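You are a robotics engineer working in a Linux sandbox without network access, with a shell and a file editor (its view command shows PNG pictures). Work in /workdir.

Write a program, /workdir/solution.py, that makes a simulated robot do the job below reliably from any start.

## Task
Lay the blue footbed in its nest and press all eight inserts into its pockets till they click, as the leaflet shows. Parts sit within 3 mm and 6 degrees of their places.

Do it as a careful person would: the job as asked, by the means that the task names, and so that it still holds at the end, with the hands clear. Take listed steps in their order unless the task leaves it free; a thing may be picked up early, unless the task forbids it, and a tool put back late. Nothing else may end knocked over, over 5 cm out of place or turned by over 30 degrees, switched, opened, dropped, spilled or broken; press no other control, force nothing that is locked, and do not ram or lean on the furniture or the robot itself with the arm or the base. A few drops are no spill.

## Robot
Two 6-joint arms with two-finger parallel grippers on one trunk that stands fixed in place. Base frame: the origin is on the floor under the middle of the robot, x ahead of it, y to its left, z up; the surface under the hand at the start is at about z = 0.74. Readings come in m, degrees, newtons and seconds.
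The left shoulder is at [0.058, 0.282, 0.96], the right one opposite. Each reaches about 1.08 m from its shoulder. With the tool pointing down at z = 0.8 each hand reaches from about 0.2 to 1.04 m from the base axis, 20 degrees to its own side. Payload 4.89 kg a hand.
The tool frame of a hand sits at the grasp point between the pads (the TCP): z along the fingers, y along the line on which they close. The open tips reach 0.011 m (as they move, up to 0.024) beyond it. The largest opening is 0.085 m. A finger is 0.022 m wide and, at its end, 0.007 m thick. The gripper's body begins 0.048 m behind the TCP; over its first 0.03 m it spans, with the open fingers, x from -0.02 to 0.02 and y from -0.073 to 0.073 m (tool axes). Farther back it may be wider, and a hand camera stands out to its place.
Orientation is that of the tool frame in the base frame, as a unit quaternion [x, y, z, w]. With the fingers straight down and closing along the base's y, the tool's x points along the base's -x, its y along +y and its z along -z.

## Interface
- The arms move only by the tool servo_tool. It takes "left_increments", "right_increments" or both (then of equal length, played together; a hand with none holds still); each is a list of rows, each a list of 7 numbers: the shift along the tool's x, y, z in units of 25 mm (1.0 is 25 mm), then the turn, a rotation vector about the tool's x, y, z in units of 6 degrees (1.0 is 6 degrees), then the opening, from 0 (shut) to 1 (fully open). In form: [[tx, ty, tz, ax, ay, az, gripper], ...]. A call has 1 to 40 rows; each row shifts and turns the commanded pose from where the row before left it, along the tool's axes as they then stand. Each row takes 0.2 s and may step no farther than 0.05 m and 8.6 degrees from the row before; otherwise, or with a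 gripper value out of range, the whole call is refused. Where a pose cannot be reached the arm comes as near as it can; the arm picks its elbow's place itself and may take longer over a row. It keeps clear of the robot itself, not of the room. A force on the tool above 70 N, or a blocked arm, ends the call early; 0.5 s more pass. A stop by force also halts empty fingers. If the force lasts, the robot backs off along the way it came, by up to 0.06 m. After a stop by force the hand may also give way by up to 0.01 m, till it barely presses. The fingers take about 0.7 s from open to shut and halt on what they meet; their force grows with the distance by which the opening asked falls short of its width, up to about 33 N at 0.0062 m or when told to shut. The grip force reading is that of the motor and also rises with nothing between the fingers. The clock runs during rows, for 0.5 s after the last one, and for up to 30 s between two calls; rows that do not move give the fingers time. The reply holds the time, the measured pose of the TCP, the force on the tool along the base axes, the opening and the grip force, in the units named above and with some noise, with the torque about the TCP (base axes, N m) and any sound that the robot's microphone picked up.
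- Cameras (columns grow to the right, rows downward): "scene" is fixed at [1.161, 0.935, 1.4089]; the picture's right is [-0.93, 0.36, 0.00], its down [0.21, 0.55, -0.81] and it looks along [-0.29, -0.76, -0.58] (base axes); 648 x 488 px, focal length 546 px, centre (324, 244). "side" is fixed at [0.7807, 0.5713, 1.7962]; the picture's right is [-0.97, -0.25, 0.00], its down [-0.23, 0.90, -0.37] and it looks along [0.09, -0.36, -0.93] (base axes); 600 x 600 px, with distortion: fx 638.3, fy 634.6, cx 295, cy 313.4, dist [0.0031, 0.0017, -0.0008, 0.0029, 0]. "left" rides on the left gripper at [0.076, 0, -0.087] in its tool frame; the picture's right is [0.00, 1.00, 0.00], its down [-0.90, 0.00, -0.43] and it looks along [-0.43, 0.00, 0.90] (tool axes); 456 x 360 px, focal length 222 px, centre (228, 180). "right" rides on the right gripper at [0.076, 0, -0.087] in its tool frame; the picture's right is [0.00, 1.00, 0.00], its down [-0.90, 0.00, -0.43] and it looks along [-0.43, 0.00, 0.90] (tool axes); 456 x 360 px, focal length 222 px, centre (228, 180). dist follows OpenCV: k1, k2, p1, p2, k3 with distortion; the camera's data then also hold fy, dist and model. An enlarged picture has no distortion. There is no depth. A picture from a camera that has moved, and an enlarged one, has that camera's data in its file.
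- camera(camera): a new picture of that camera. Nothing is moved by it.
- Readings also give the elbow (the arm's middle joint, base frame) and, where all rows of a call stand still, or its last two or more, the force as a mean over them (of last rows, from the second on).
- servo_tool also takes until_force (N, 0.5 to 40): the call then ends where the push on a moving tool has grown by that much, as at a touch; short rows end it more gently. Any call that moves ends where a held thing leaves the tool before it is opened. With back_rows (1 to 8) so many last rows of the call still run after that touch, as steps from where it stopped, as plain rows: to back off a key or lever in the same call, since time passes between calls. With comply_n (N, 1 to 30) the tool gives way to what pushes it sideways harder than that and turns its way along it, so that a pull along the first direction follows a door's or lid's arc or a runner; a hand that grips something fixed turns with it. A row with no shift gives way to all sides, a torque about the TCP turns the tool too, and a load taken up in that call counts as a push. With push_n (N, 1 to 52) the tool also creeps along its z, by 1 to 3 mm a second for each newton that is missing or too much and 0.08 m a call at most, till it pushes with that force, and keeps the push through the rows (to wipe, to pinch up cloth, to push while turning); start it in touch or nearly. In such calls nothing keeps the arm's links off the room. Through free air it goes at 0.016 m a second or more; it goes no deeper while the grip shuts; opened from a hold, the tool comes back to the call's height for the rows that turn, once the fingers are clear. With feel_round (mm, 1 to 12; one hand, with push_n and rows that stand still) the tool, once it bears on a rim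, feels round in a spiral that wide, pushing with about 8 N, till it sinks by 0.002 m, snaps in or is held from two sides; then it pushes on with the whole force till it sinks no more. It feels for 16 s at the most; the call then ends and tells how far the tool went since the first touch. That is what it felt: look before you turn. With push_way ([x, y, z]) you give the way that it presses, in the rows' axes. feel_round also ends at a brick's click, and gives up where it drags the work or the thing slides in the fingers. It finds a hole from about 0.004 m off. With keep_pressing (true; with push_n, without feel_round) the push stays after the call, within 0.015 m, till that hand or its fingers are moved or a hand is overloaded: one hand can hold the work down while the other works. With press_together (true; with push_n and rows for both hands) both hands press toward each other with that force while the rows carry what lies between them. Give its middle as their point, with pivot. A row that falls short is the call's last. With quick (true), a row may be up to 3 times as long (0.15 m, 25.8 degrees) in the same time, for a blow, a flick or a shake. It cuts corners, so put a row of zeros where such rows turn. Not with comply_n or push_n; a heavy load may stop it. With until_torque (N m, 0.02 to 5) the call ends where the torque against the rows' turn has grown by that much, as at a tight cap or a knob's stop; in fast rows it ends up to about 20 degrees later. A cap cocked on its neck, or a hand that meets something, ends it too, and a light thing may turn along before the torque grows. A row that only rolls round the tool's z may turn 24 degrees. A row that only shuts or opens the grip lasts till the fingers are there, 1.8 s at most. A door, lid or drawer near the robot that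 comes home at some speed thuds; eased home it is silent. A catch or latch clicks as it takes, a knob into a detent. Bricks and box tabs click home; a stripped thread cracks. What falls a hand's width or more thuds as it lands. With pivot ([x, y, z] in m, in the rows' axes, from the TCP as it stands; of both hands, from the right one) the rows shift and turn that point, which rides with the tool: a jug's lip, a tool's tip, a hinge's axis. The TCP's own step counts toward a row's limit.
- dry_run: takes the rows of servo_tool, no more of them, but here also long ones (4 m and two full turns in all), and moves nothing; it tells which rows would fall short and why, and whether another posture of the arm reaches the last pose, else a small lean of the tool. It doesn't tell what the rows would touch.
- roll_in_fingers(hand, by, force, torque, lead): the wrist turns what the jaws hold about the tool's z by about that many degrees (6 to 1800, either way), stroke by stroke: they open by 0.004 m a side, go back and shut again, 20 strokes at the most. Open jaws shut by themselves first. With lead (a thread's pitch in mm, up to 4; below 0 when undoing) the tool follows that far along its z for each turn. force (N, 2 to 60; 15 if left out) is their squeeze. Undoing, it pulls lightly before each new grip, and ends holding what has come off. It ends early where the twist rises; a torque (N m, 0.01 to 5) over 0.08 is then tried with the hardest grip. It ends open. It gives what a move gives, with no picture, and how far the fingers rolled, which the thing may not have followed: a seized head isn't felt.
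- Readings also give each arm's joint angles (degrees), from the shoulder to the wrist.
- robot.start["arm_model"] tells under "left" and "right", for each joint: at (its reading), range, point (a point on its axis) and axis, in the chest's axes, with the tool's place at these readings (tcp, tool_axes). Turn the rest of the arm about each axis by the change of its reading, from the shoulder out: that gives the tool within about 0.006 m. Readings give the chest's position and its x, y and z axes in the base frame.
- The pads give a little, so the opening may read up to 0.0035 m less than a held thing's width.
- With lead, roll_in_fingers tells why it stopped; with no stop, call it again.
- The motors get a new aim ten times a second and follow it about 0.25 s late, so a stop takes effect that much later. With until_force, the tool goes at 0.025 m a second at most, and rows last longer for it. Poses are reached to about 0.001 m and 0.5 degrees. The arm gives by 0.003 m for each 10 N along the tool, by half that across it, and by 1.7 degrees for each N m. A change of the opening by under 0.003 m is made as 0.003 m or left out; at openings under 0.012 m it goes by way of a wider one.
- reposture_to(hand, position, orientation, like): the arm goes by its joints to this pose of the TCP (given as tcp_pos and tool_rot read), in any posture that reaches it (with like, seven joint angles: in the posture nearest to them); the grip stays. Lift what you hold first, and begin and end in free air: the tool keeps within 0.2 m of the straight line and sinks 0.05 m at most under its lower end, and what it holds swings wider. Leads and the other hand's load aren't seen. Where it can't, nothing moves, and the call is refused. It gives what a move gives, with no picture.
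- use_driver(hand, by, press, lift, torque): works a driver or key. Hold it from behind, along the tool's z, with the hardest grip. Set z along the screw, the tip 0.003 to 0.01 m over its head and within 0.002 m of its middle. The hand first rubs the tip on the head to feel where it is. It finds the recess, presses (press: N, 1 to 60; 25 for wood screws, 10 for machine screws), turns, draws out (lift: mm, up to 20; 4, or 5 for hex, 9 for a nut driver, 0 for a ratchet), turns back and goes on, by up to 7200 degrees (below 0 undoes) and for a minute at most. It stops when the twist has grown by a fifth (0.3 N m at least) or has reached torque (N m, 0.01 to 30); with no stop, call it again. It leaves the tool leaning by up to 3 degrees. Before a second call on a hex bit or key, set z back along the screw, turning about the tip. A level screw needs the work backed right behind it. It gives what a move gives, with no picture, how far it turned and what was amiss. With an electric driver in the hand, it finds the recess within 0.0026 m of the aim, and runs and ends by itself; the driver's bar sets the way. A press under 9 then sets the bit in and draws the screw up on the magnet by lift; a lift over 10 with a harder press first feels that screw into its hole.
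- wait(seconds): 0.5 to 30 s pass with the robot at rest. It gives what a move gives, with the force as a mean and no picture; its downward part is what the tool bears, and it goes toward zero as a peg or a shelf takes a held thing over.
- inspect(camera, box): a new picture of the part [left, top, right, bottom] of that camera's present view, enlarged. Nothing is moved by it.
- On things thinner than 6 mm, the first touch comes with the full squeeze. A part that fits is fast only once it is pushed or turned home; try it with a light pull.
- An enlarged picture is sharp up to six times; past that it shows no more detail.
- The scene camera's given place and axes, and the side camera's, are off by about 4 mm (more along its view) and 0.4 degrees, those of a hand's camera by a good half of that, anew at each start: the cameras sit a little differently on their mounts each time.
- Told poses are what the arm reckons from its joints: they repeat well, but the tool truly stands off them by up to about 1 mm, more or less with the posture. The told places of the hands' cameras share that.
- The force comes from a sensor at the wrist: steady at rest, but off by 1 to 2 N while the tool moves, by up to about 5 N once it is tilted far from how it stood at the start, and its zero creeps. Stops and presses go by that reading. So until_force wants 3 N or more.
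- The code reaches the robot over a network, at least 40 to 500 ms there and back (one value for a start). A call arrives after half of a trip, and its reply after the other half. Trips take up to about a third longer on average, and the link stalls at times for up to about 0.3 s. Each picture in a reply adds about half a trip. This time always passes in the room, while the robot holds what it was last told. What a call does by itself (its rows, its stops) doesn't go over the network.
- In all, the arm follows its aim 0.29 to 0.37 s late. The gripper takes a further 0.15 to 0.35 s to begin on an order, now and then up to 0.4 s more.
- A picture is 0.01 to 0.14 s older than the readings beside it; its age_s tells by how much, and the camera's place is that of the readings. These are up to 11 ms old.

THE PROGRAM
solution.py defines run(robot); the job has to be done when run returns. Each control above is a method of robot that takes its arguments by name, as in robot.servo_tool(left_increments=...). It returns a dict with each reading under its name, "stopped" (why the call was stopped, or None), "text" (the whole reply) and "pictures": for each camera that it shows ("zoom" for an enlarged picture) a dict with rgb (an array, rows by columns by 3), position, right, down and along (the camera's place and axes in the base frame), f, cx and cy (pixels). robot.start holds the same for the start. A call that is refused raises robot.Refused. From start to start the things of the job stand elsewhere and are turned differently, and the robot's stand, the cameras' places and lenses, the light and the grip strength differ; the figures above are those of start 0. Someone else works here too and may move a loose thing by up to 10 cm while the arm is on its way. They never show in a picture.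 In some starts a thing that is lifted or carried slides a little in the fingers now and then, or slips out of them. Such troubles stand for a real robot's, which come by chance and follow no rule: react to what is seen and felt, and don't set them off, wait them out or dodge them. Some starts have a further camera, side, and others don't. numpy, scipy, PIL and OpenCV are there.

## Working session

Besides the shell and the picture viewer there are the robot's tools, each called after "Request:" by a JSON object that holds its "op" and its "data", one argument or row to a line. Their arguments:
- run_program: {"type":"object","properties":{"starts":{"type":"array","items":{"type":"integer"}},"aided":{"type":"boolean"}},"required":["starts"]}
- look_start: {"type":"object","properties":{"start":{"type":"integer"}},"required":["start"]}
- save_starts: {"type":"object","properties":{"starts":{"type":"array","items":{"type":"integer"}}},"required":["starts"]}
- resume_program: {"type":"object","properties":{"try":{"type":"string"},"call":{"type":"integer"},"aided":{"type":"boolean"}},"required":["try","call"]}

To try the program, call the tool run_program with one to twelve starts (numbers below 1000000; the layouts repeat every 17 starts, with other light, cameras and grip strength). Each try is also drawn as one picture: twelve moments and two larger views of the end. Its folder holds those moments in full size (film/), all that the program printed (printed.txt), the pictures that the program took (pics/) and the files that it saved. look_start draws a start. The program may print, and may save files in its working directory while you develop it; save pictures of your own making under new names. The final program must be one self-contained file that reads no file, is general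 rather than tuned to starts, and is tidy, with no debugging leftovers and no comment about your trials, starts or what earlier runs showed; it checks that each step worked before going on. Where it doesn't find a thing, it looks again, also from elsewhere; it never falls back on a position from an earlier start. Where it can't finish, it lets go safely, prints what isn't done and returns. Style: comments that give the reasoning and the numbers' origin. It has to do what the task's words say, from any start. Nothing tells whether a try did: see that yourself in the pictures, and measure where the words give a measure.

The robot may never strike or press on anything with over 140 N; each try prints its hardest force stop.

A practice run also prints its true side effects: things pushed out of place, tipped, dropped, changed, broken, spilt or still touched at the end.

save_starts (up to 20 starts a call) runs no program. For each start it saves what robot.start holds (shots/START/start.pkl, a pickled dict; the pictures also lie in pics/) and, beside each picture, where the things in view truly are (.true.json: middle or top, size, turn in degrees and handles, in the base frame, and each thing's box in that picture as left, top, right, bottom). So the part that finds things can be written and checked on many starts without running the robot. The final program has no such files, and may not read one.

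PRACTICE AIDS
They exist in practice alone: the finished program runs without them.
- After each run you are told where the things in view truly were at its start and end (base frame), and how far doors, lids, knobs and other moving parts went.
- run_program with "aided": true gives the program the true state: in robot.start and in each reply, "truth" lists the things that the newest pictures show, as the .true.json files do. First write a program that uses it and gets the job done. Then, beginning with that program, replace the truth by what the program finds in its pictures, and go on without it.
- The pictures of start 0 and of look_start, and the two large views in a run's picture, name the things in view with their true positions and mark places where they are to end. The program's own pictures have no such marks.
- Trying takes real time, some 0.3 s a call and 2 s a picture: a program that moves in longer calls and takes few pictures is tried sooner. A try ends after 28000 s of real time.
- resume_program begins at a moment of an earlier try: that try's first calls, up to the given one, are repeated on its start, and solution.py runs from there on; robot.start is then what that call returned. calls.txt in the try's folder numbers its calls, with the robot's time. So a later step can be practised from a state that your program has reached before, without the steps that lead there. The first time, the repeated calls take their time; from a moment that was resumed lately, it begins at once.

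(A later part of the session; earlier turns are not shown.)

```bash
cd /workdir && cat src/30_arm.py src/40_vision.py
```

```text
# --------------------------------------------------------------------------------------- arm
FULLY_OPEN = 0.085
PAD_HALF_WIDTH = 0.011
FINGER_THICK = 0.007
MOST_STRETCH = 0.811    # the two long links measure 0.817 m together
MOST_ROLL = 170         # the last joint ends at 175 degrees


def tip_reach(opening):
    """How far the fingertips stand beyond the TCP: 11 mm when open, 24 mm when shut.

    The pads swing on 57.5 mm links that stand 37 mm out and 44 mm forward when fully open.
    """
    out = 0.037 - (FULLY_OPEN - opening) / 2
    return 0.011 + np.sqrt(0.0575 ** 2 - out ** 2) - 0.044


def pointing_down(yaw, lean=0.0):
    """Tool axes with the camera behind and the fingers leaning ahead, as seen along `yaw`."""
    return turn(yaw * UP) @ turn([0, -lean, 0]) @ np.diag([-1.0, 1.0, -1.0])


def fingertips_on(point, yaw, lean, opening):
    """The tool's pose with the fingertips on the point; leaning fingers bear on their low edge."""
    R = pointing_down(yaw, lean)
    return Pose(point - R @ [min(lean, 4) * 2.5 * MM, 0, tip_reach(opening)], R)


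def in_fingers(points, opening, margin):
    """Which points (tool frame) lie within `margin` of the fingers or their links."""
    x, y, back = abs(points[..., 0]), abs(points[..., 1]), tip_reach(opening) - points[..., 2]
    outer = opening / 2 + FINGER_THICK + 0.2 * np.maximum(back, 0)
    pads = ((x < PAD_HALF_WIDTH + margin) & (back > -margin)
            & (y > opening / 2 - margin) & (y < outer + margin))
    links = ((x < 0.02 + margin) & (back > 0.036 - margin) & (y < 0.073 + margin)
             & ((y > min(opening / 2, 0.01) - margin) | (points[..., 2] < margin - 0.048)))
    return pads | links


class Arm:
    """Turns poses in the base frame into servo rows, and keeps the newest readings."""

    def __init__(self, robot, side):
        self.robot, self.side = robot, side
        self.sounds = set()         # what the microphone has picked up, until it is dealt with
        self.read(robot.start)
        self.aim = self.pose        # the commanded pose, which the rows build on
        self.jaws = FULLY_OPEN      # the commanded opening
        self.base = np.add(robot.start["chest position"], robot.start["arm_model"][side]["point"][0])

    def read(self, reply):
        def reading(name):
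            return reply[f"{self.side}_{name}"]
        self.pose = Pose(reading("tcp_pos"), Rotation.from_quat(reading("tool_rot")).as_matrix())
        self.opening = reading("opening")
        # Empty fingers read under 1 N unless they are shut on each other.
        self.gripping = reading("grip_force") > 2 and self.opening > 3 * MM
        self.stopped = reply.get("stopped")
        for line in reply["text"].splitlines():
            if line.startswith("heard"):
                self.sounds.update(line.replace(",", " ").split()[1:])

    def heard(self, *sounds):
        """Whether one of the sounds has come since this was last asked."""
        came = self.sounds.intersection(sounds)
        self.sounds -= came
        return bool(came)

    def posture(self, pose):
        """For the left arm: how far the wrist is from the shoulder, and the last joint's angle.

        From the arm's model: the tool is 242 mm long, the wrist 100 mm, and the tool's axis
        passes 134 mm beside the plane of the two long links.
        """
        wrist = pose.t - 0.242 * pose.R[:, 2] - self.base
        swing = heading(wrist) + np.degrees(np.arcsin(0.1341 / max(np.hypot(*wrist[:2]), 0.1341)))
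        link = np.cross(direction(swing + 90), pose.R[:, 2])
        link /= np.linalg.norm(link)
        wrist += 0.1 * link
        return np.hypot(wrist @ direction(swing), wrist[2]), heading(link @ pose.R)

    def reaches(self, pose):
        stretch, roll = self.posture(pose)
        return stretch < MOST_STRETCH and abs(roll) < MOST_ROLL

    def follow(self, poses, **guard):
        """One row to each of the poses. Returns whether all were run."""
        for first in range(0, len(poses), 40):
            path = [self.aim] + poses[first:first + 40]
            steps = [before.inverse() @ after for before, after in zip(path, path[1:])]
            rows = [[*step.t / 0.025, *turn_vector(step.R) / 6, self.jaws / FULLY_OPEN] for step in steps]
            rows = {f"{self.side}_increments": np.array(rows).tolist()}
            self.read(self.robot.servo_tool(**rows, **guard))
            if self.stopped:
                # The commanded pose stays on the path, as far along as the tool got.
                passed = [before.toward(after, share) for before, after in zip(path, path[1:])
                          for share in np.linspace(0, 1, 11)]
                self.aim = min(passed, key=lambda pose: np.linalg.norm(pose.t - self.pose.t))
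                return False
            self.aim = path[-1]
        return True

    def line(self, *goals, step=0.02, **guard):
        """Straight from goal to goal in rows of `step` and 7 degrees, and a row to settle in."""
        poses = []
        for start, goal in zip((self.aim, *goals), goals):
            shift, spin = goal.offset_from(start)
            count = int(max(np.linalg.norm(shift) / step, np.linalg.norm(spin) / 7)) + 1
            poses += [start.toward(goal, (i + 1) / count) for i in range(count)]
        return self.follow(poses + poses[-1:], **guard)

    def feel(self, goal, force=3.0):
        """Goes toward the goal at 10 mm a second. Returns whether it met something."""
        return not self.line(goal, step=2 * MM, until_force=force)

    def trust_reading(self):
        """In free air the tool is where it is commanded, so the reading corrects the books.

        It is taken whole where it is off by more than the arm's 1 mm and 0.5 degrees.
        """
        shift, spin = self.pose.offset_from(self.aim)
        astray = np.linalg.norm(shift) > 1.3 * MM or np.linalg.norm(spin) > 0.7
        self.aim = self.aim.toward(self.pose, 1.0 if astray else 0.3)

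    def set_jaws(self, opening):
        self.jaws = float(np.clip(opening, 0, FULLY_OPEN))
        self.follow([self.aim])


# ------------------------------------------------------------------------------------ vision
def told_camera(picture):
    axes = np.array([picture[name] for name in ("right", "down", "along")]).T
    return Pose(picture["position"], Rotation.from_matrix(axes).as_matrix())


class View:
    """A picture; one of the hand camera also knows the state of the hand."""

    def __init__(self, picture, tool=None, opening=None, lever=None, mount=Pose()):
        self.told = told_camera(picture)
        if tool:
            # The camera's place is taken from the tool's, so that a held part has one and the
            # same place in the hand in every view.
            self.told = Pose(tool.t + self.told.R @ lever, self.told.R)
        self.camera = self.told @ mount
        self.tool, self.opening = tool, opening
        self.f = picture["f"]
        self.centre = np.array([picture["cx"], picture["cy"]]) - 0.5  # pixel centres are whole
        self.rgb = picture["rgb"]
        self.size = np.array(self.rgb.shape[1::-1])
        # The root evens out the contrast of edges in light and in shadow.
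        self.tone = cv2.GaussianBlur(np.sqrt(self.rgb.astype(np.float32) + 8), (0, 0), 0.8)

    def project(self, points):
        seen = self.camera.inverse() @ points
        return self.f * seen[..., :2] / np.maximum(seen[..., 2:], MM) + self.centre

    def on_plane(self, pixels, z):
        """Where the rays through these pixels meet the height z."""
        rays = lift((np.asarray(pixels) - self.centre) / self.f, 1.0) @ self.camera.R.T
        return self.camera.t + rays * (z - self.camera.t[2]) / np.minimum(rays[:, 2:], -0.2)

    def pixel_size(self, point):
        return (self.camera.inverse() @ point)[2] / self.f

    def behind_fingers(self, points, margin):
        """Follows each ray through the slab in which the fingers move."""
        to_tool = self.tool.inverse()
        eye, points = to_tool @ self.camera.t, to_tool @ points
        hidden = np.zeros(points.shape[:-1], bool)
        for x in (0.02, PAD_HALF_WIDTH, 0.0, -PAD_HALF_WIDTH):
            share = (eye[0] - x) / np.maximum(eye[0] - points[..., :1], eye[0] - x)
            hidden |= in_fingers(eye + share * (points - eye), self.opening, margin)
        return hidden

    def shows(self, points, margin, covers=()):
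        """Which points are in the picture, and not behind the fingers or a convex cover."""
        pixels = self.project(points)
        shown = ((pixels > 5) & (pixels < self.size - 6)).all(-1)
        if self.tool:
            shown &= ~self.behind_fingers(points, margin)
        if len(covers):
            mask = np.zeros(self.size[::-1], np.uint8)
            for cover in covers:
                hull = cv2.convexHull(np.int32(np.clip(self.project(cover), -9999, 9999)))
                width = int(2 * margin / self.pixel_size(cover.mean(0)))
                cv2.fillConvexPoly(mask, hull, 1)
                cv2.polylines(mask, [hull], True, 1, int(np.clip(width, 1, 99)))
            column, row = np.int32(np.clip(pixels, 0, self.size - 1)).T
            shown &= mask[row, column] == 0
        return shown

    def find_edges(self, edges, index, reach):
        """Searches across these points of the edges, from the face outward, for the first sharp step.

        The first one is the face's own edge; its side wall and shadow come farther out.
        Returns the indices at which a step was found, its pixels, and the search directions.
        """
        points, normals = edges.points[index], edges.normals[index]
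        pixels = self.project(points)
        along = self.project(points + 0.1 * MM * np.cross(edges.faces[index], normals)) - pixels
        along /= np.linalg.norm(along, axis=1, keepdims=True) + 1e-9
        across = along[:, ::-1] * [1, -1]
        away = self.project(points + 0.1 * MM * normals) - pixels
        across *= np.sign((away * across).sum(1, keepdims=True))
        span = int(np.clip(reach / self.pixel_size(points.mean(0)), 1, 40)) + 2
        steps = np.arange(-span, span + 0.1, 0.5)
        grid = np.float32(pixels[:, None, None] + steps[:, None, None] * across[:, None, None]
                          + np.arange(-2, 3)[:, None] * along[:, None, None])
        profile = cv2.remap(self.tone, grid.reshape(len(pixels), -1, 2), None, cv2.INTER_LINEAR,
                            borderMode=cv2.BORDER_REPLICATE)
        profile = profile.reshape(len(pixels), len(steps), 5, 3).mean(2)
        slope = np.linalg.norm(profile[:, 4:] - profile[:, :-4], axis=2)
        before, middle, after = slope[:, :-2], slope[:, 1:-1], slope[:, 2:]
        floor = 0.35 * np.maximum(slope.max(1, keepdims=True), 1)  # over grain and soft shadows
        peaks = (middle >= before) & (middle > after) & (middle > floor)
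        first = np.arange(len(pixels)), peaks.argmax(1)
        bend = np.minimum(before[first] - 2 * middle[first] + after[first], -1e-6)
        offset = steps[3:-3][first[1]] + 0.25 * (before[first] - after[first]) / bend
        found = peaks.any(1)
        return index[found], (pixels + offset[:, None] * across)[found], across[found]


def within(side, height, tilt, yaw, axes=np.eye(3)):
    """The stiffness that holds a fit within so many millimetres and degrees of its prior.

    `side` and `tilt` may each be a pair, for the first two of the axes.
    """
    spreads = np.r_[MM * np.r_[np.broadcast_to(side, 2), height], np.radians([*np.broadcast_to(tilt, 2), yaw])]
    scaled = np.kron(np.eye(2), axes) / spreads
    return scaled @ scaled.T


def share_of(result):
    return result[-1]


def fit(edges, prior, stiffness, views, reach=4 * MM, covers=()):
    """The pose that lays the edges on the steps in the views, and the share that then agrees.

    The search narrows from `reach` to half a millimetre. The arm is off its told pose by up to
    1 mm, differently in each posture, so each view after the first gets a small offset of its own.
    """
    pose, share, offsets = prior, 0.0, np.zeros((len(views), 3))
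    leeway = np.repeat([0.001 * MM] + [0.7 * MM] * (len(views) - 1), 3)
    stiffness = block_diag(stiffness, np.diag(leeway ** -2))
    for span in np.repeat(np.geomspace(reach, 0.5 * MM, 4), 2):
        sightings, expected = [], 0
        for view, offset, own in zip(views, offsets, np.eye(len(views))):
            placed = edges.moved(pose.shifted(offset))
            clear = placed.clear_from(view.camera.t, span + MM)
            shown = np.flatnonzero(clear & view.shows(placed.points, 0.6 * MM, covers))
            expected += len(shown)
            if len(shown):
                sightings.append((view, own, *view.find_edges(placed, shown, span)))
        if expected < 15:
            return pose, 0.0
        for _ in range(3):
            shift, spin = pose.offset_from(prior)
            matrix, pull, agree = stiffness, -stiffness @ np.r_[shift, np.radians(spin), offsets.flat], 0
            for view, own, index, pixels, across in sightings:
                # A step and the camera span a plane in which the edge's point has to lie.
                level = (across * (pixels - view.centre)).sum(1) / view.f
                planes = np.column_stack([across, -level]) @ view.camera.R.T
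                arms = edges.points[index] @ pose.R.T
                miss = ((pose.t + own @ offsets + arms - view.camera.t) * planes).sum(1)
                rates = np.hstack([planes, np.cross(arms, planes), np.kron(own, planes)])
                noise = max(0.25 * MM, 0.7 * view.pixel_size(pose.t))
                # Light shifts a whole stretch of an edge alike, so a dozen points count as one.
                weight = 1 / (1 + (miss / max(span / 3, noise / 2)) ** 2) / (12 * noise ** 2)
                matrix = matrix + rates.T @ (weight[:, None] * rates)
                pull = pull - rates.T @ (weight * miss)
                agree += np.exp(-0.5 * (miss / noise) ** 2).sum()
            step = np.linalg.solve(matrix, pull).reshape(-1, 3)
            pose, offsets = Pose(pose.t + step[0], turn(np.degrees(step[1])) @ pose.R), offsets + step[2:]
            share = agree / expected
    return pose, share


class Eye:
    """The camera on the working hand."""

    def __init__(self, arm):
        self.arm = arm
        self.mount = Pose()     # from where the camera is said to be to where it is
        picture = arm.robot.start["pictures"][arm.side]
        self.in_tool = arm.pose.inverse() @ told_camera(picture)
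        first = self.as_view(picture)
        self.lens = first.f, first.centre, first.size

    def as_view(self, picture):
        return View(picture, self.arm.pose, self.arm.opening, self.in_tool.t @ self.in_tool.R, self.mount)

    def wide(self):
        return self.as_view(self.arm.robot.camera(camera=self.arm.side)["pictures"][self.arm.side])

    def close(self, point, radius):
        """An enlarged picture of a ball round the point."""
        f, centre, size = self.lens
        seen = (self.arm.pose @ self.in_tool @ self.mount).inverse() @ point
        half = size / 2 * np.clip(2 * f * radius / seen[2] / size[1], 1 / 6, 1)
        middle = np.clip(f * seen[:2] / seen[2] + centre, half, size - half)
        box = [float(value) for value in (*(middle - half), *(middle + half))]
        return self.as_view(self.arm.robot.inspect(camera=self.arm.side, box=box)["pictures"]["zoom"])

    def calibrate(self, views, edges, pose):
        """Finds the mount from views of one level face, taken with the hand turned differently.

        The face's height is known by touch. The mount is said to be off by about 2.5 mm and
        0.25 degrees, which serves as the prior. Returns the face's pose.
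        """
        def arrange(x):
            mount = Pose(x[:3] * MM, turn(x[3:6]))
            for view in views:
                view.camera = view.told @ mount
            return mount, Pose.flat(pose.t + [x[6] * MM, x[7] * MM, 0], pose.yaw + x[8])

        def misses(x):
            face = arrange(x)[1]
            return np.concatenate(
                [((view.project(face @ edges.points[index]) - pixels) * across).sum(1)
                 * view.pixel_size(face.t) / MM for view, index, pixels, across in sightings]
                + [x[:3] / 2.5 * 0.3, x[3:6] / 0.25 * 0.3])

        x = np.zeros(9)
        for span in (8, 5, 3, 1.5, 1):
            placed = edges.moved(arrange(x)[1])
            sightings = [(view, *view.find_edges(placed, np.flatnonzero(view.shows(placed.points, 3 * MM)), span * MM))
                         for view in views]
            x = least_squares(misses, x, loss="cauchy", f_scale=span / 3).x
        self.mount, face = arrange(x)
        return face
```

```bash
cd /workdir && cat src/50_search.py src/60_plan.py
```

```text
# ------------------------------------------------------------------------------------ search
# Colours as (log R/G, log B/G), which light and shade hardly change. They were read off the
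# hand camera's pictures, and are used after the cast has been taken off at the table's wood.
COLOURS = {
    "blue": (-0.36, 0.39), "purple": (0.35, 0.48), "pink": (0.49, 0.09), "red": (0.97, -0.14),
    "orange": (0.58, -0.65), "yellow": (0.22, -1.07), "green": (-0.43, -0.75),
    "mat": (-0.30, -0.18), "white": (0.04, -0.07), "beige": (0.14, -0.27), "wood": (0.27, -0.36),
}
# Search scores: a perfect match gets 2, its edges or its colour alone at most 1. A part that
# leans, or lies in glare, may be only faintly like itself.
LIKELY, FAINT = 0.85, 0.5


def chroma(rgb):
    logs = np.log(cv2.GaussianBlur(np.float32(rgb), (0, 0), 0.7) + 3)
    return logs[..., ::2] - logs[..., 1:2]


def colour_cast(views):
    """By how much the wood, which fills most of a survey, is off its usual colour."""
    offs = np.vstack([chroma(view.rgb)[view.rgb.max(2) > 40] for view in views]) - COLOURS["wood"]
    cast = np.zeros(2)
    for _ in range(4):
        cast = np.median(offs[np.linalg.norm(offs - cast, axis=1) < 0.2], axis=0)
    return np.float32(cast)


def has_colour(part, pose, views, cast):
    """Whether some view shows the part's colour just inside its outline; glare shifts it by up to 0.4."""
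    for view in views:
        pixels = view.project(pose @ lift(part.outline - 2 * MM * part.normals))
        column, row = np.int32(np.clip(pixels, 0, view.size - 1)).T
        if np.linalg.norm(np.median(chroma(view.rgb)[row, column], axis=0) - cast - COLOURS[part.colour]) < 0.5:
            return True
    return False


class TopView:
    """A square piece of a view, redrawn from straight above at the height of its middle."""

    def __init__(self, view, middle, half, cell, cast):
        self.middle, self.cell, self.half = np.array(middle), cell, int(half / cell)
        rows, columns = np.indices((2 * self.half + 1,) * 2)
        self.points = self.point(columns, rows)
        self.valid = view.shows(self.points, 2 * MM)
        blur = max(0.3, 0.4 * cell / view.pixel_size(self.middle))
        self.rgb = cv2.remap(cv2.GaussianBlur(np.float32(view.rgb), (0, 0), blur),
                             np.float32(view.project(self.points)), None, cv2.INTER_LINEAR)
        offs = (chroma(self.rgb) - cast)[:, :, None] - np.float32(list(COLOURS.values()))
        closeness = -(offs ** 2).sum(-1) / (2 * 0.12 ** 2)
        odds = np.exp(closeness - closeness.max(-1, keepdims=True))
        odds *= self.valid[..., None] / odds.sum(-1, keepdims=True)
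        self.colour = dict(zip(COLOURS, np.moveaxis(odds, -1, 0)))
        self.colour["not blue"] = 1 - self.colour["blue"]
        # The nest's steel has no hue either, but it is darker than the whitest thing within 3 cm.
        light = self.rgb.min(2)
        whitest = cv2.dilate(cv2.blur(light * (self.colour["white"] > 0.5), (2, 2)),
                             np.ones((2 * int(0.03 / cell) + 1,) * 2))
        self.colour["white"] *= np.minimum(light / (whitest + 1), 1) ** 2
        # Edge directions as doubled angles, so that it doesn't matter which side is lighter.
        tone = cv2.GaussianBlur(np.sqrt(self.rgb + 8), (0, 0), 0.8)
        dx, dy = cv2.Sobel(tone, -1, 1, 0) / 8, cv2.Sobel(tone, -1, 0, 1) / 8
        gain = self.valid / ((dx ** 2 + dy ** 2).sum(-1) + 0.2 ** 2)
        self.grain = np.dstack([(dx ** 2 - dy ** 2).sum(-1) * gain, 2 * (dx * dy).sum(-1) * gain])

    def point(self, column, row):
        return self.middle + self.cell * np.stack([column - self.half, row - self.half, 0 * row], -1)

    def stencil(self, part, yaw):
        """Rewards the colour inside the outline, its lack just outside, and edges along it.

        What is far from the middle counts most, or any long stripe would pass for a rib.
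        """
        band = max(2, int(5 * MM / self.cell))
        half = int(part.radius / self.cell) + band + 2
        spin = turn(yaw * UP)[:2, :2]
        inside = np.zeros((2 * half + 1,) * 2, np.uint8)
        loops = [loop @ spin.T / self.cell + half for loop in (part.outline, *part.holes)]
        cv2.fillPoly(inside, [np.int32(16 * loop) for loop in loops], 1, shift=4)
        weight = ((np.indices(inside.shape) - half) ** 2).sum(0)
        disc = cv2.getStructuringElement(cv2.MORPH_ELLIPSE, (2 * band + 1,) * 2)
        around = weight * (cv2.dilate(inside, disc) - inside)
        stencil = np.zeros(inside.shape + (3,), np.float32)
        stencil[..., 0] = inside / inside.sum() - around / around.sum()
        column, row = np.int32(np.vstack(loops).round()).T
        x, y = spin @ part.edges.normals[:, :2].T
        shares = weight[row, column, None] / weight[row, column].sum()
        np.add.at(stencil, (row, column), shares * np.column_stack([0 * x, x * x - y * y, 2 * x * y]))
        return stencil

    def search(self, part, step, count=3, apart=None, pull=0.0):
        """The best places for a part, as (score, pose); a perfect match scores 2.

        A place within the outline of a better one doesn't count, unless it is turned `apart`.
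        Each metre from the middle costs `pull` in the ranking.
        """
        image = np.float32(np.dstack([self.colour[part.colour], self.grain]))
        yaws = np.arange(0, 360 / len(part.twins), step) if part.twins else np.zeros(1)
        scores = []
        for yaw in yaws:
            stencil = self.stencil(part, yaw)
            padded = cv2.copyMakeBorder(image, *[len(stencil) // 2] * 4, cv2.BORDER_CONSTANT)
            scores.append(cv2.matchTemplate(padded, stencil, cv2.TM_CCORR))
        scores, found = np.array(scores), []
        handicap = pull * np.linalg.norm(self.points - self.middle, axis=-1)
        for _ in range(count):
            index, row, column = np.unravel_index((scores - handicap).argmax(), scores.shape)
            pose = Pose.flat(self.point(column, row), yaws[index])
            found.append((float(scores[index, row, column]), pose))
            outline = (pose @ lift(part.outline) - self.middle)[:, :2] / self.cell + self.half
            covered = cv2.fillPoly(np.zeros(self.valid.shape, np.uint8), [np.int32(outline.round())], 1)
            alike = abs(wrap(yaws - yaws[index])) < (apart or 360)
            scores[alike[:, None, None] & (covered > 0)] = -1
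        return found


def best_places(views, part, z, cast, count=3):
    """Where in these wide views the part most likely lies, best first, as (score, pose)."""
    large = part.radius > 0.05
    found = []
    for view in views:
        middle = view.on_plane([view.size * [0.5, 0.42]], z)[0]
        span = 1.05 * (view.camera.t[2] - z)
        cell = min(span / 110 if large else span / 170, 4 * MM)
        found += TopView(view, middle, span, cell, cast).search(part, 4 if large else 18, count)
    return sorted(found, key=lambda hit: -hit[0])


def crossing(rays):
    """The point nearest to lines given as (origin, a second point)."""
    matrix, pull = np.zeros((3, 3)), np.zeros(3)
    for origin, through in rays:
        way = (through - origin) / np.linalg.norm(through - origin)
        across = np.eye(3) - np.outer(way, way)
        matrix, pull = matrix + across, pull + across @ origin
    return np.linalg.solve(matrix + 1e-6 * np.eye(3), pull + 1e-6 * rays[0][1])


def exact_pose(part, guesses, views, near, cast):
    """Fits each guess, a shape of the part with its edges, to views from different sides.

    It may lean on something, so the fits are begun level and then tilted, at the likeliest
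    yaws. Returns the best guess, its pose and its share.
    """
    cell = max(0.7 * MM, part.radius / 60)
    found = [TopView(view, near, part.radius + 0.02, cell, cast).search(part, 5, 3, apart=20, pull=25)
             for view in views]
    middle = crossing([(view.camera.t, hits[0][1].t) for view, hits in zip(views, found)])
    best = *guesses[0], Pose(near), 0.0
    if np.linalg.norm(middle - near) > 0.03 or min(hits[0][0] for hits in found) < FAINT:
        return best
    likely = [pose.yaw for score, pose in found[0] if score >= 0.7 * found[0][0][0]]
    for slope in {PLUG_PART: (0, 18, 36), FOOTBED: (0, 5)}.get(part, (0, 18)):
        for shape, edges in guesses:
            yaws = likely if part.twins else range(0, 360, 30) if shape.twins else [0]
            sides = range(0, 360, 180 if shape is PLUG_ON_SIDE else 45) if slope else [0]
            stiffness = within(10, 5, 15, 20 if shape.twins else 0.1)
            # The match may have caught the top face, or the whole body with its side wall.
            for yaw, side, height in itertools.product(yaws, sides, (0, shape.thick / 2)):
                start = Pose.flat(middle, yaw) @ Pose(R=turn(slope * direction(side))) @ Pose(height * UP)
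                if all((view.camera.t - start.t) @ start.R[:, 2] > 0.03 for view in views):
                    pose, share = fit(edges, start, stiffness, views, max(3.5 * MM, 3 * cell))
                    if share > share_of(best) and pose.tilt < 45:   # beyond that it is another shape
                        best = shape, edges, pose, share
        if share_of(best) > 0.8:
            break
    return best


def find_patch(views, colour, z, cast):
    """Points on the rim of the largest patch of that colour, if it is larger than any insert."""
    largest, rim = 150, np.zeros((0, 3))    # cells of 5 mm; the largest insert covers 85
    for view in views:
        top = TopView(view, view.on_plane([view.size / 2], z)[0], 0.45, 5 * MM, cast)
        mask = cv2.morphologyEx(np.uint8(top.colour[colour] > 0.7), cv2.MORPH_OPEN, np.ones((5, 5)))
        for patch in cv2.findContours(mask, cv2.RETR_EXTERNAL, cv2.CHAIN_APPROX_SIMPLE)[0]:
            if cv2.contourArea(patch) > largest:
                largest, rim = cv2.contourArea(patch), top.point(*cv2.convexHull(patch)[:, 0].T)
    return rim


def find_leaflet(views, table):
    """Tries all places on the table for a sheet that is whiter just inside its rim than outside.

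    Returns its pose, and the share of its rim that agrees.
    """
    rim, normals = LEAFLET.edges.points[::12], LEAFLET.edges.normals[::12]
    probes = np.array([rim - 15 * MM * normals, rim + 15 * MM * normals])
    places = lift(np.mgrid[0.4:1.5:0.012, -0.7:0.9:0.012].reshape(2, -1).T, table)
    whiteness = []
    for view in views:
        # The weakest colour channel is high only on white; closing wipes out the print.
        white = cv2.morphologyEx(view.rgb.min(2), cv2.MORPH_CLOSE, np.ones((5, 5)))
        rays = view.on_plane(np.indices(view.size).reshape(2, -1).T, table)
        shown = view.shows(rays, 3 * MM).reshape(view.size).T
        whiteness.append(np.where(shown, np.log(white + 10.0), np.nan).astype(np.float32))
    candidates = []
    for yaw in range(-180, 1, 4):   # it faces the robot's side of the table
        points = np.float32(places[:, None, None] + Pose.flat([0, 0, 0], yaw) @ LEAFLET_LEAN @ probes)
        score = 0
        for view, white in zip(views, whiteness):
            pixels = np.float32(view.project(points)).reshape(len(places), -1, 2)
            seen = cv2.remap(white, pixels, None, cv2.INTER_NEAREST, borderValue=np.nan)
            step = seen[:, :len(rim)] - seen[:, len(rim):]
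            score = score + np.nansum(np.clip(step / 0.3, -1, 1) - 0.3, axis=1)
        candidates.append((score.max(), Pose.flat(places[score.argmax()], yaw) @ LEAFLET_LEAN))
    # The print makes edges inside the sheet, so the search runs from outside inward.
    edges = LEAFLET.edges._replace(normals=-LEAFLET.edges.normals)
    return max((fit(edges, pose, within(20, 2, 0.5, 3), views, 15 * MM)
                for _, pose in sorted(candidates, key=lambda hit: -hit[0])[:3]), key=share_of)


# ---------------------------------------------------------------------------------- planning
WIDE_GAP = 0.02     # gaps wider than this are all the same
MOST_TILT = 35      # degrees; beyond that the camera's bracket comes down to the table


class Solid:
    """A part as something that is in the hand's way."""

    def __init__(self, part, pose, margin=0.0):
        self.part, self.to_own, self.margin = part, pose.inverse(), margin

    def gap(self, points):
        part, reach = self.part, self.margin + WIDE_GAP
        points = self.to_own @ points
        heights = np.maximum(points[:, 2], -part.thick - points[:, 2])
        near = (heights < reach) & (np.hypot(points[:, 0], points[:, 1]) < part.radius + reach)
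        if not near.any():
            return WIDE_GAP
        return np.maximum(part.outside(points[near])[0], heights[near]).min() - self.margin

    def side_toward(self, point):
        """The outward direction of the side that faces the point."""
        return self.part.outside(self.to_own @ point)[1] @ self.to_own.R[:2]


def grid(*ranges):
    return np.array(list(itertools.product(*ranges)))


@functools.lru_cache(maxsize=None)
def hand_points(*openings):
    """Points on the hand in the tool frame, with the fingers at each of these openings."""
    points = [grid(np.linspace(-0.1, 0.1, 9), (-0.025, 0.025), (-0.075, -0.13)),    # camera, bracket
              grid((-0.06, 0, 0.06), (-0.06, 0, 0.06), (-0.14, -0.22, -0.3))]       # wrist
    for opening in openings:
        x, side, out, back = grid(np.linspace(-1, 1, 7), (-1, 1), (0, 0.5, 1), (0, 0.004, 0.01, 0.02)).T
        y = side * (opening / 2 + out * (FINGER_THICK + 0.2 * back))
        points.append(np.column_stack([x * PAD_HALF_WIDTH, y, tip_reach(opening) - back]))
        points.append(grid((-0.02, 0.02), np.linspace(-0.073, 0.073, 7), (tip_reach(opening) - 0.04, -0.07)))
    return np.vstack(points)


class Grip:
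    """A way to pinch a part.

    `place` lies on the top face midway between the pads, with y along the closing line. The
    tips go `bite` down the sides, which leaves the lower half free to enter a pocket. A
    squeeze of 5 mm gives 8 to 15 N, and keeps the soft parts nearly in shape. Before the fingers
    close, the hand is told to go `dig` farther down, against what lies round the part.
    """

    def __init__(self, place, width, flaw=0.0, bite=4.5 * MM, squeeze=5 * MM, spare=5 * MM, dig=0.0):
        self.place, self.width, self.flaw, self.bite, self.dig = place, width, flaw, bite, dig
        self.shut = max(width - squeeze, 0.0)
        self.open = min(width + 2 * spare, FULLY_OPEN)
        self.loose = min(width + spare, FULLY_OPEN)

    def hold(self, yaw, lean):
        """The tool in the part's frame. It leans about the closing line, so the pads stay flat
        on the part; the more it leans, the more it grips with the pads' low corners."""
        R = pointing_down(yaw, lean)
        on_pad = [8 * MM * np.clip(lean / 25, -1, 1), 0, tip_reach(self.width - 2 * MM)]
        return self.place @ Pose(-self.bite * UP - R @ on_pad, R)


def pinch(part, x, y, yaw, **details):
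    """The grip with the pads' middle near (x, y) mm and their faces along `yaw`."""
    place = Pose.flat([x * MM, y * MM, 0], yaw)
    along, across, _ = (place.inverse() @ lift(part.outline)).T
    across = across[abs(along) < PAD_HALF_WIDTH]
    return Grip(place @ Pose([0, (across.min() + across.max()) / 2, 0]), np.ptp(across), **details)


def pinches(part, *places):
    return [pinch(part, x, y, yaw, flaw=flaw) for x, y, yaw, flaw in places]


def rim_grip(angle):
    """On the wall round the footbed's heel pocket, with one finger in the pocket."""
    heel = SLOTS[0].place.t * [1, 1, 0]
    inner = RING_PART.radius + PLAY
    around = lift(SOLE) - heel
    beside = abs(around @ direction(angle + 90)) < 4 * MM
    outer = (around[beside] @ direction(angle)).max()
    place = Pose.flat(heel + (inner + outer) / 2 * direction(angle), angle - 90)
    return Grip(place, outer - inner, 2.0, bite=4.7 * MM, squeeze=FULLY_OPEN, spare=7.5 * MM)


# The footbed fits the jaws only at its waist, 75 mm wide. Far off, where the hand has to point
# outward, it is taken by the rim; that grip is too loose to aim by, so it only brings it nearer.
RIM_GRIPS = [rim_grip(angle) for angle in range(90, 271, 10)]
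ALL_ROUND = [(0, 0, yaw, 0) for yaw in range(0, 180, 15)]
# Places where two sides face each other; sides that aren't parallel count as a flaw.
GRIPS = {
    FOOTBED: [pinch(FOOTBED, -30, 0, -6, bite=5.5 * MM, squeeze=15 * MM, spare=10 * MM)],
    RING_PART: pinches(RING_PART, *ALL_ROUND),
    PLUG_PART: pinches(PLUG_PART, *ALL_ROUND),
    RIB_PART: pinches(RIB_PART, (0, 0, 90, 0), (0, 0, 0, 0), (12, 0, 0, 1), (-12, 0, 0, 1)),
    RIB_ON_SIDE: pinches(RIB_ON_SIDE, (0, 0, 90, 0), (0, 0, 0, 0), (12, 0, 0, 1), (-12, 0, 0, 1)),
    PLUG_ON_TOP: pinches(PLUG_ON_TOP, *ALL_ROUND),
    # Round the barrel the tips have to reach past its middle; the faces can be taken higher up.
    PLUG_ON_SIDE: [pinch(PLUG_ON_SIDE, 0, 0, 90, bite=12 * MM), pinch(PLUG_ON_SIDE, 0, 0, 0, bite=8 * MM)],
    YELLOW_PART: pinches(YELLOW_PART, (0, 0, 90, 0), (0, 0, 0, 0)),
    GREEN_PART: pinches(GREEN_PART, (0, 0, 90, 0), (6, 0, 5, 2)),
    PINK_PART: pinches(PINK_PART, (0, 10, 90, 0), (-11, 2, 25, 4)),
    PURPLE_PART: pinches(PURPLE_PART, (0, -8, 90, 0), (-12, -1, 160, 4)),
}
# The last resort where there is little room. In a pocket an insert stands only 3 mm out. The tips get
# hold of that only if they are pressed on the footbed close beside it; the 7 mm that the arm then
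# gives make about 8 N.
TIGHT_GRIPS = {
    part: [Grip(grip.place, grip.width, grip.flaw + 10, grip.bite - 2.5 * MM, 8 * MM, 2.5 * MM, dig=8 * MM)
           for grip in grips] for part, grips in GRIPS.items()}


class Plan:
    """How to take a part and where to put it down."""

    def __init__(self, cost, grip, hold, goal):
        self.cost, self.grip, self.hold, self.goal = cost, grip, hold, goal


class Room:
    """What stands on the table, and which poses of the hand it leaves free."""

    def __init__(self, arm, table):
        self.arm, self.table = arm, table
        self.table_yaw = 0.0
        self.ground = np.zeros((0, 3))  # points known to be on the table
        self.solids = {}                # lists of them, by name

    def gap(self, points):
        solids = itertools.chain(*self.solids.values())
        return min([points[:, 2].min() - self.table] + [solid.gap(points) for solid in solids])

    def clear_of_leaflet(self, points):
        return all(solid.gap(points) > 10 * MM for solid in self.solids.get("leaflet", ()))

    def allows(self, pose):
        return self.arm.reaches(pose) and self.clear_of_leaflet(pose @ hand_points(FULLY_OPEN))

    def trouble(self, tool, *openings):
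        """What speaks against a working pose: narrow gaps, a slanted hand, a nearly straight arm."""
        if tool.tilt > MOST_TILT or not (self.arm.reaches(tool) and self.arm.reaches(tool.raised(0.03))):
            return np.inf
        gap = self.gap(tool @ hand_points(*openings)) / MM
        stretch = max(self.arm.posture(tool)[0] - 0.795, 0) / MM
        return 6 / (min(gap, 5) + 0.5) + tool.tilt / 20 + stretch / 10 if gap > 0 else np.inf

    def plan(self, pose, grips, goals, shunned=()):
        """The cheapest way to bring a part from the pose to one of the goals, or None.

        Goals come with a cost each. Holds near the shunned ones have failed before.
        """
        takes = []
        for grip, yaw, lean in itertools.product(grips, (0, 180), range(-32, 33, 4)):
            hold = grip.hold(yaw, lean)
            tool = pose @ hold
            cost = grip.flaw + abs(lean) / 20 + self.trouble(tool, grip.open, grip.width)
            cost += 3 * sum(abs(tool.R[:, 1] @ other.R[:, 1]) > 0.95 for other in shunned)
            takes.append((cost, grip, hold))
        best = Plan(np.inf, None, None, None)
        for cost, grip, hold in sorted(takes, key=lambda take: take[0]):
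            for extra, goal in goals:
                if cost + extra + 1 < best.cost:    # no working pose costs less than 1
                    lay = goal @ hold
                    swing = abs(self.arm.posture(lay)[1] - self.arm.posture(pose @ hold)[1])
                    total = cost + extra + swing / 200 + self.trouble(lay, grip.loose, grip.width)
                    if total < best.cost:
                        best = Plan(total, grip, hold, goal)
        return best if best.grip else None

    def on_table(self, points):
        """A rectangle along the table's sides round all that stands on it is table, too."""
        ways = np.array([direction(self.table_yaw + 90 * i) for i in range(4)]).T
        return (points @ ways <= (self.ground @ ways).max(0)).all(-1)

    def free_places(self, part, pose):
        """Level poses on the bare table with their costs, the nearest first.

        The upright hand reaches about 0.9 m from the shoulder; places beyond 0.8 m cost more.
        """
        spots = lift(grid(np.arange(0.3, 1.1, 0.02), np.arange(-0.4, 0.9, 0.02)), self.table + part.thick)
        far = np.linalg.norm((spots - self.arm.base)[:, :2], axis=1)
        costs = 10 * np.linalg.norm(spots - pose.t, axis=1) + 20 * np.maximum(far - 0.8, 0)
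        spins = range(-180, 180, 15) if part.twins else [0]
        places = [(cost + abs(spin) / 90, spot, spin) for spin in spins
                  for cost, spot, good in zip(costs, spots, self.on_table(spots) & (far < 0.92)) if good]
        rim = resample(part.outline + 0.01 * part.normals, 8 * MM)
        middle = lift(np.vstack([0.7 * rim, 0.4 * rim]), -part.thick / 2)   # the rim may overhang
        face = np.vstack([middle, lift(rim, -part.thick / 2)])
        solids = list(itertools.chain(*self.solids.values()))
        for cost, spot, spin in sorted(places, key=lambda place: place[0]):
            place = Pose.flat(spot, pose.yaw + spin)
            points = place @ face
            if self.on_table(place @ middle).all() and all(solid.gap(points) > 8 * MM for solid in solids):
                yield cost, place
```

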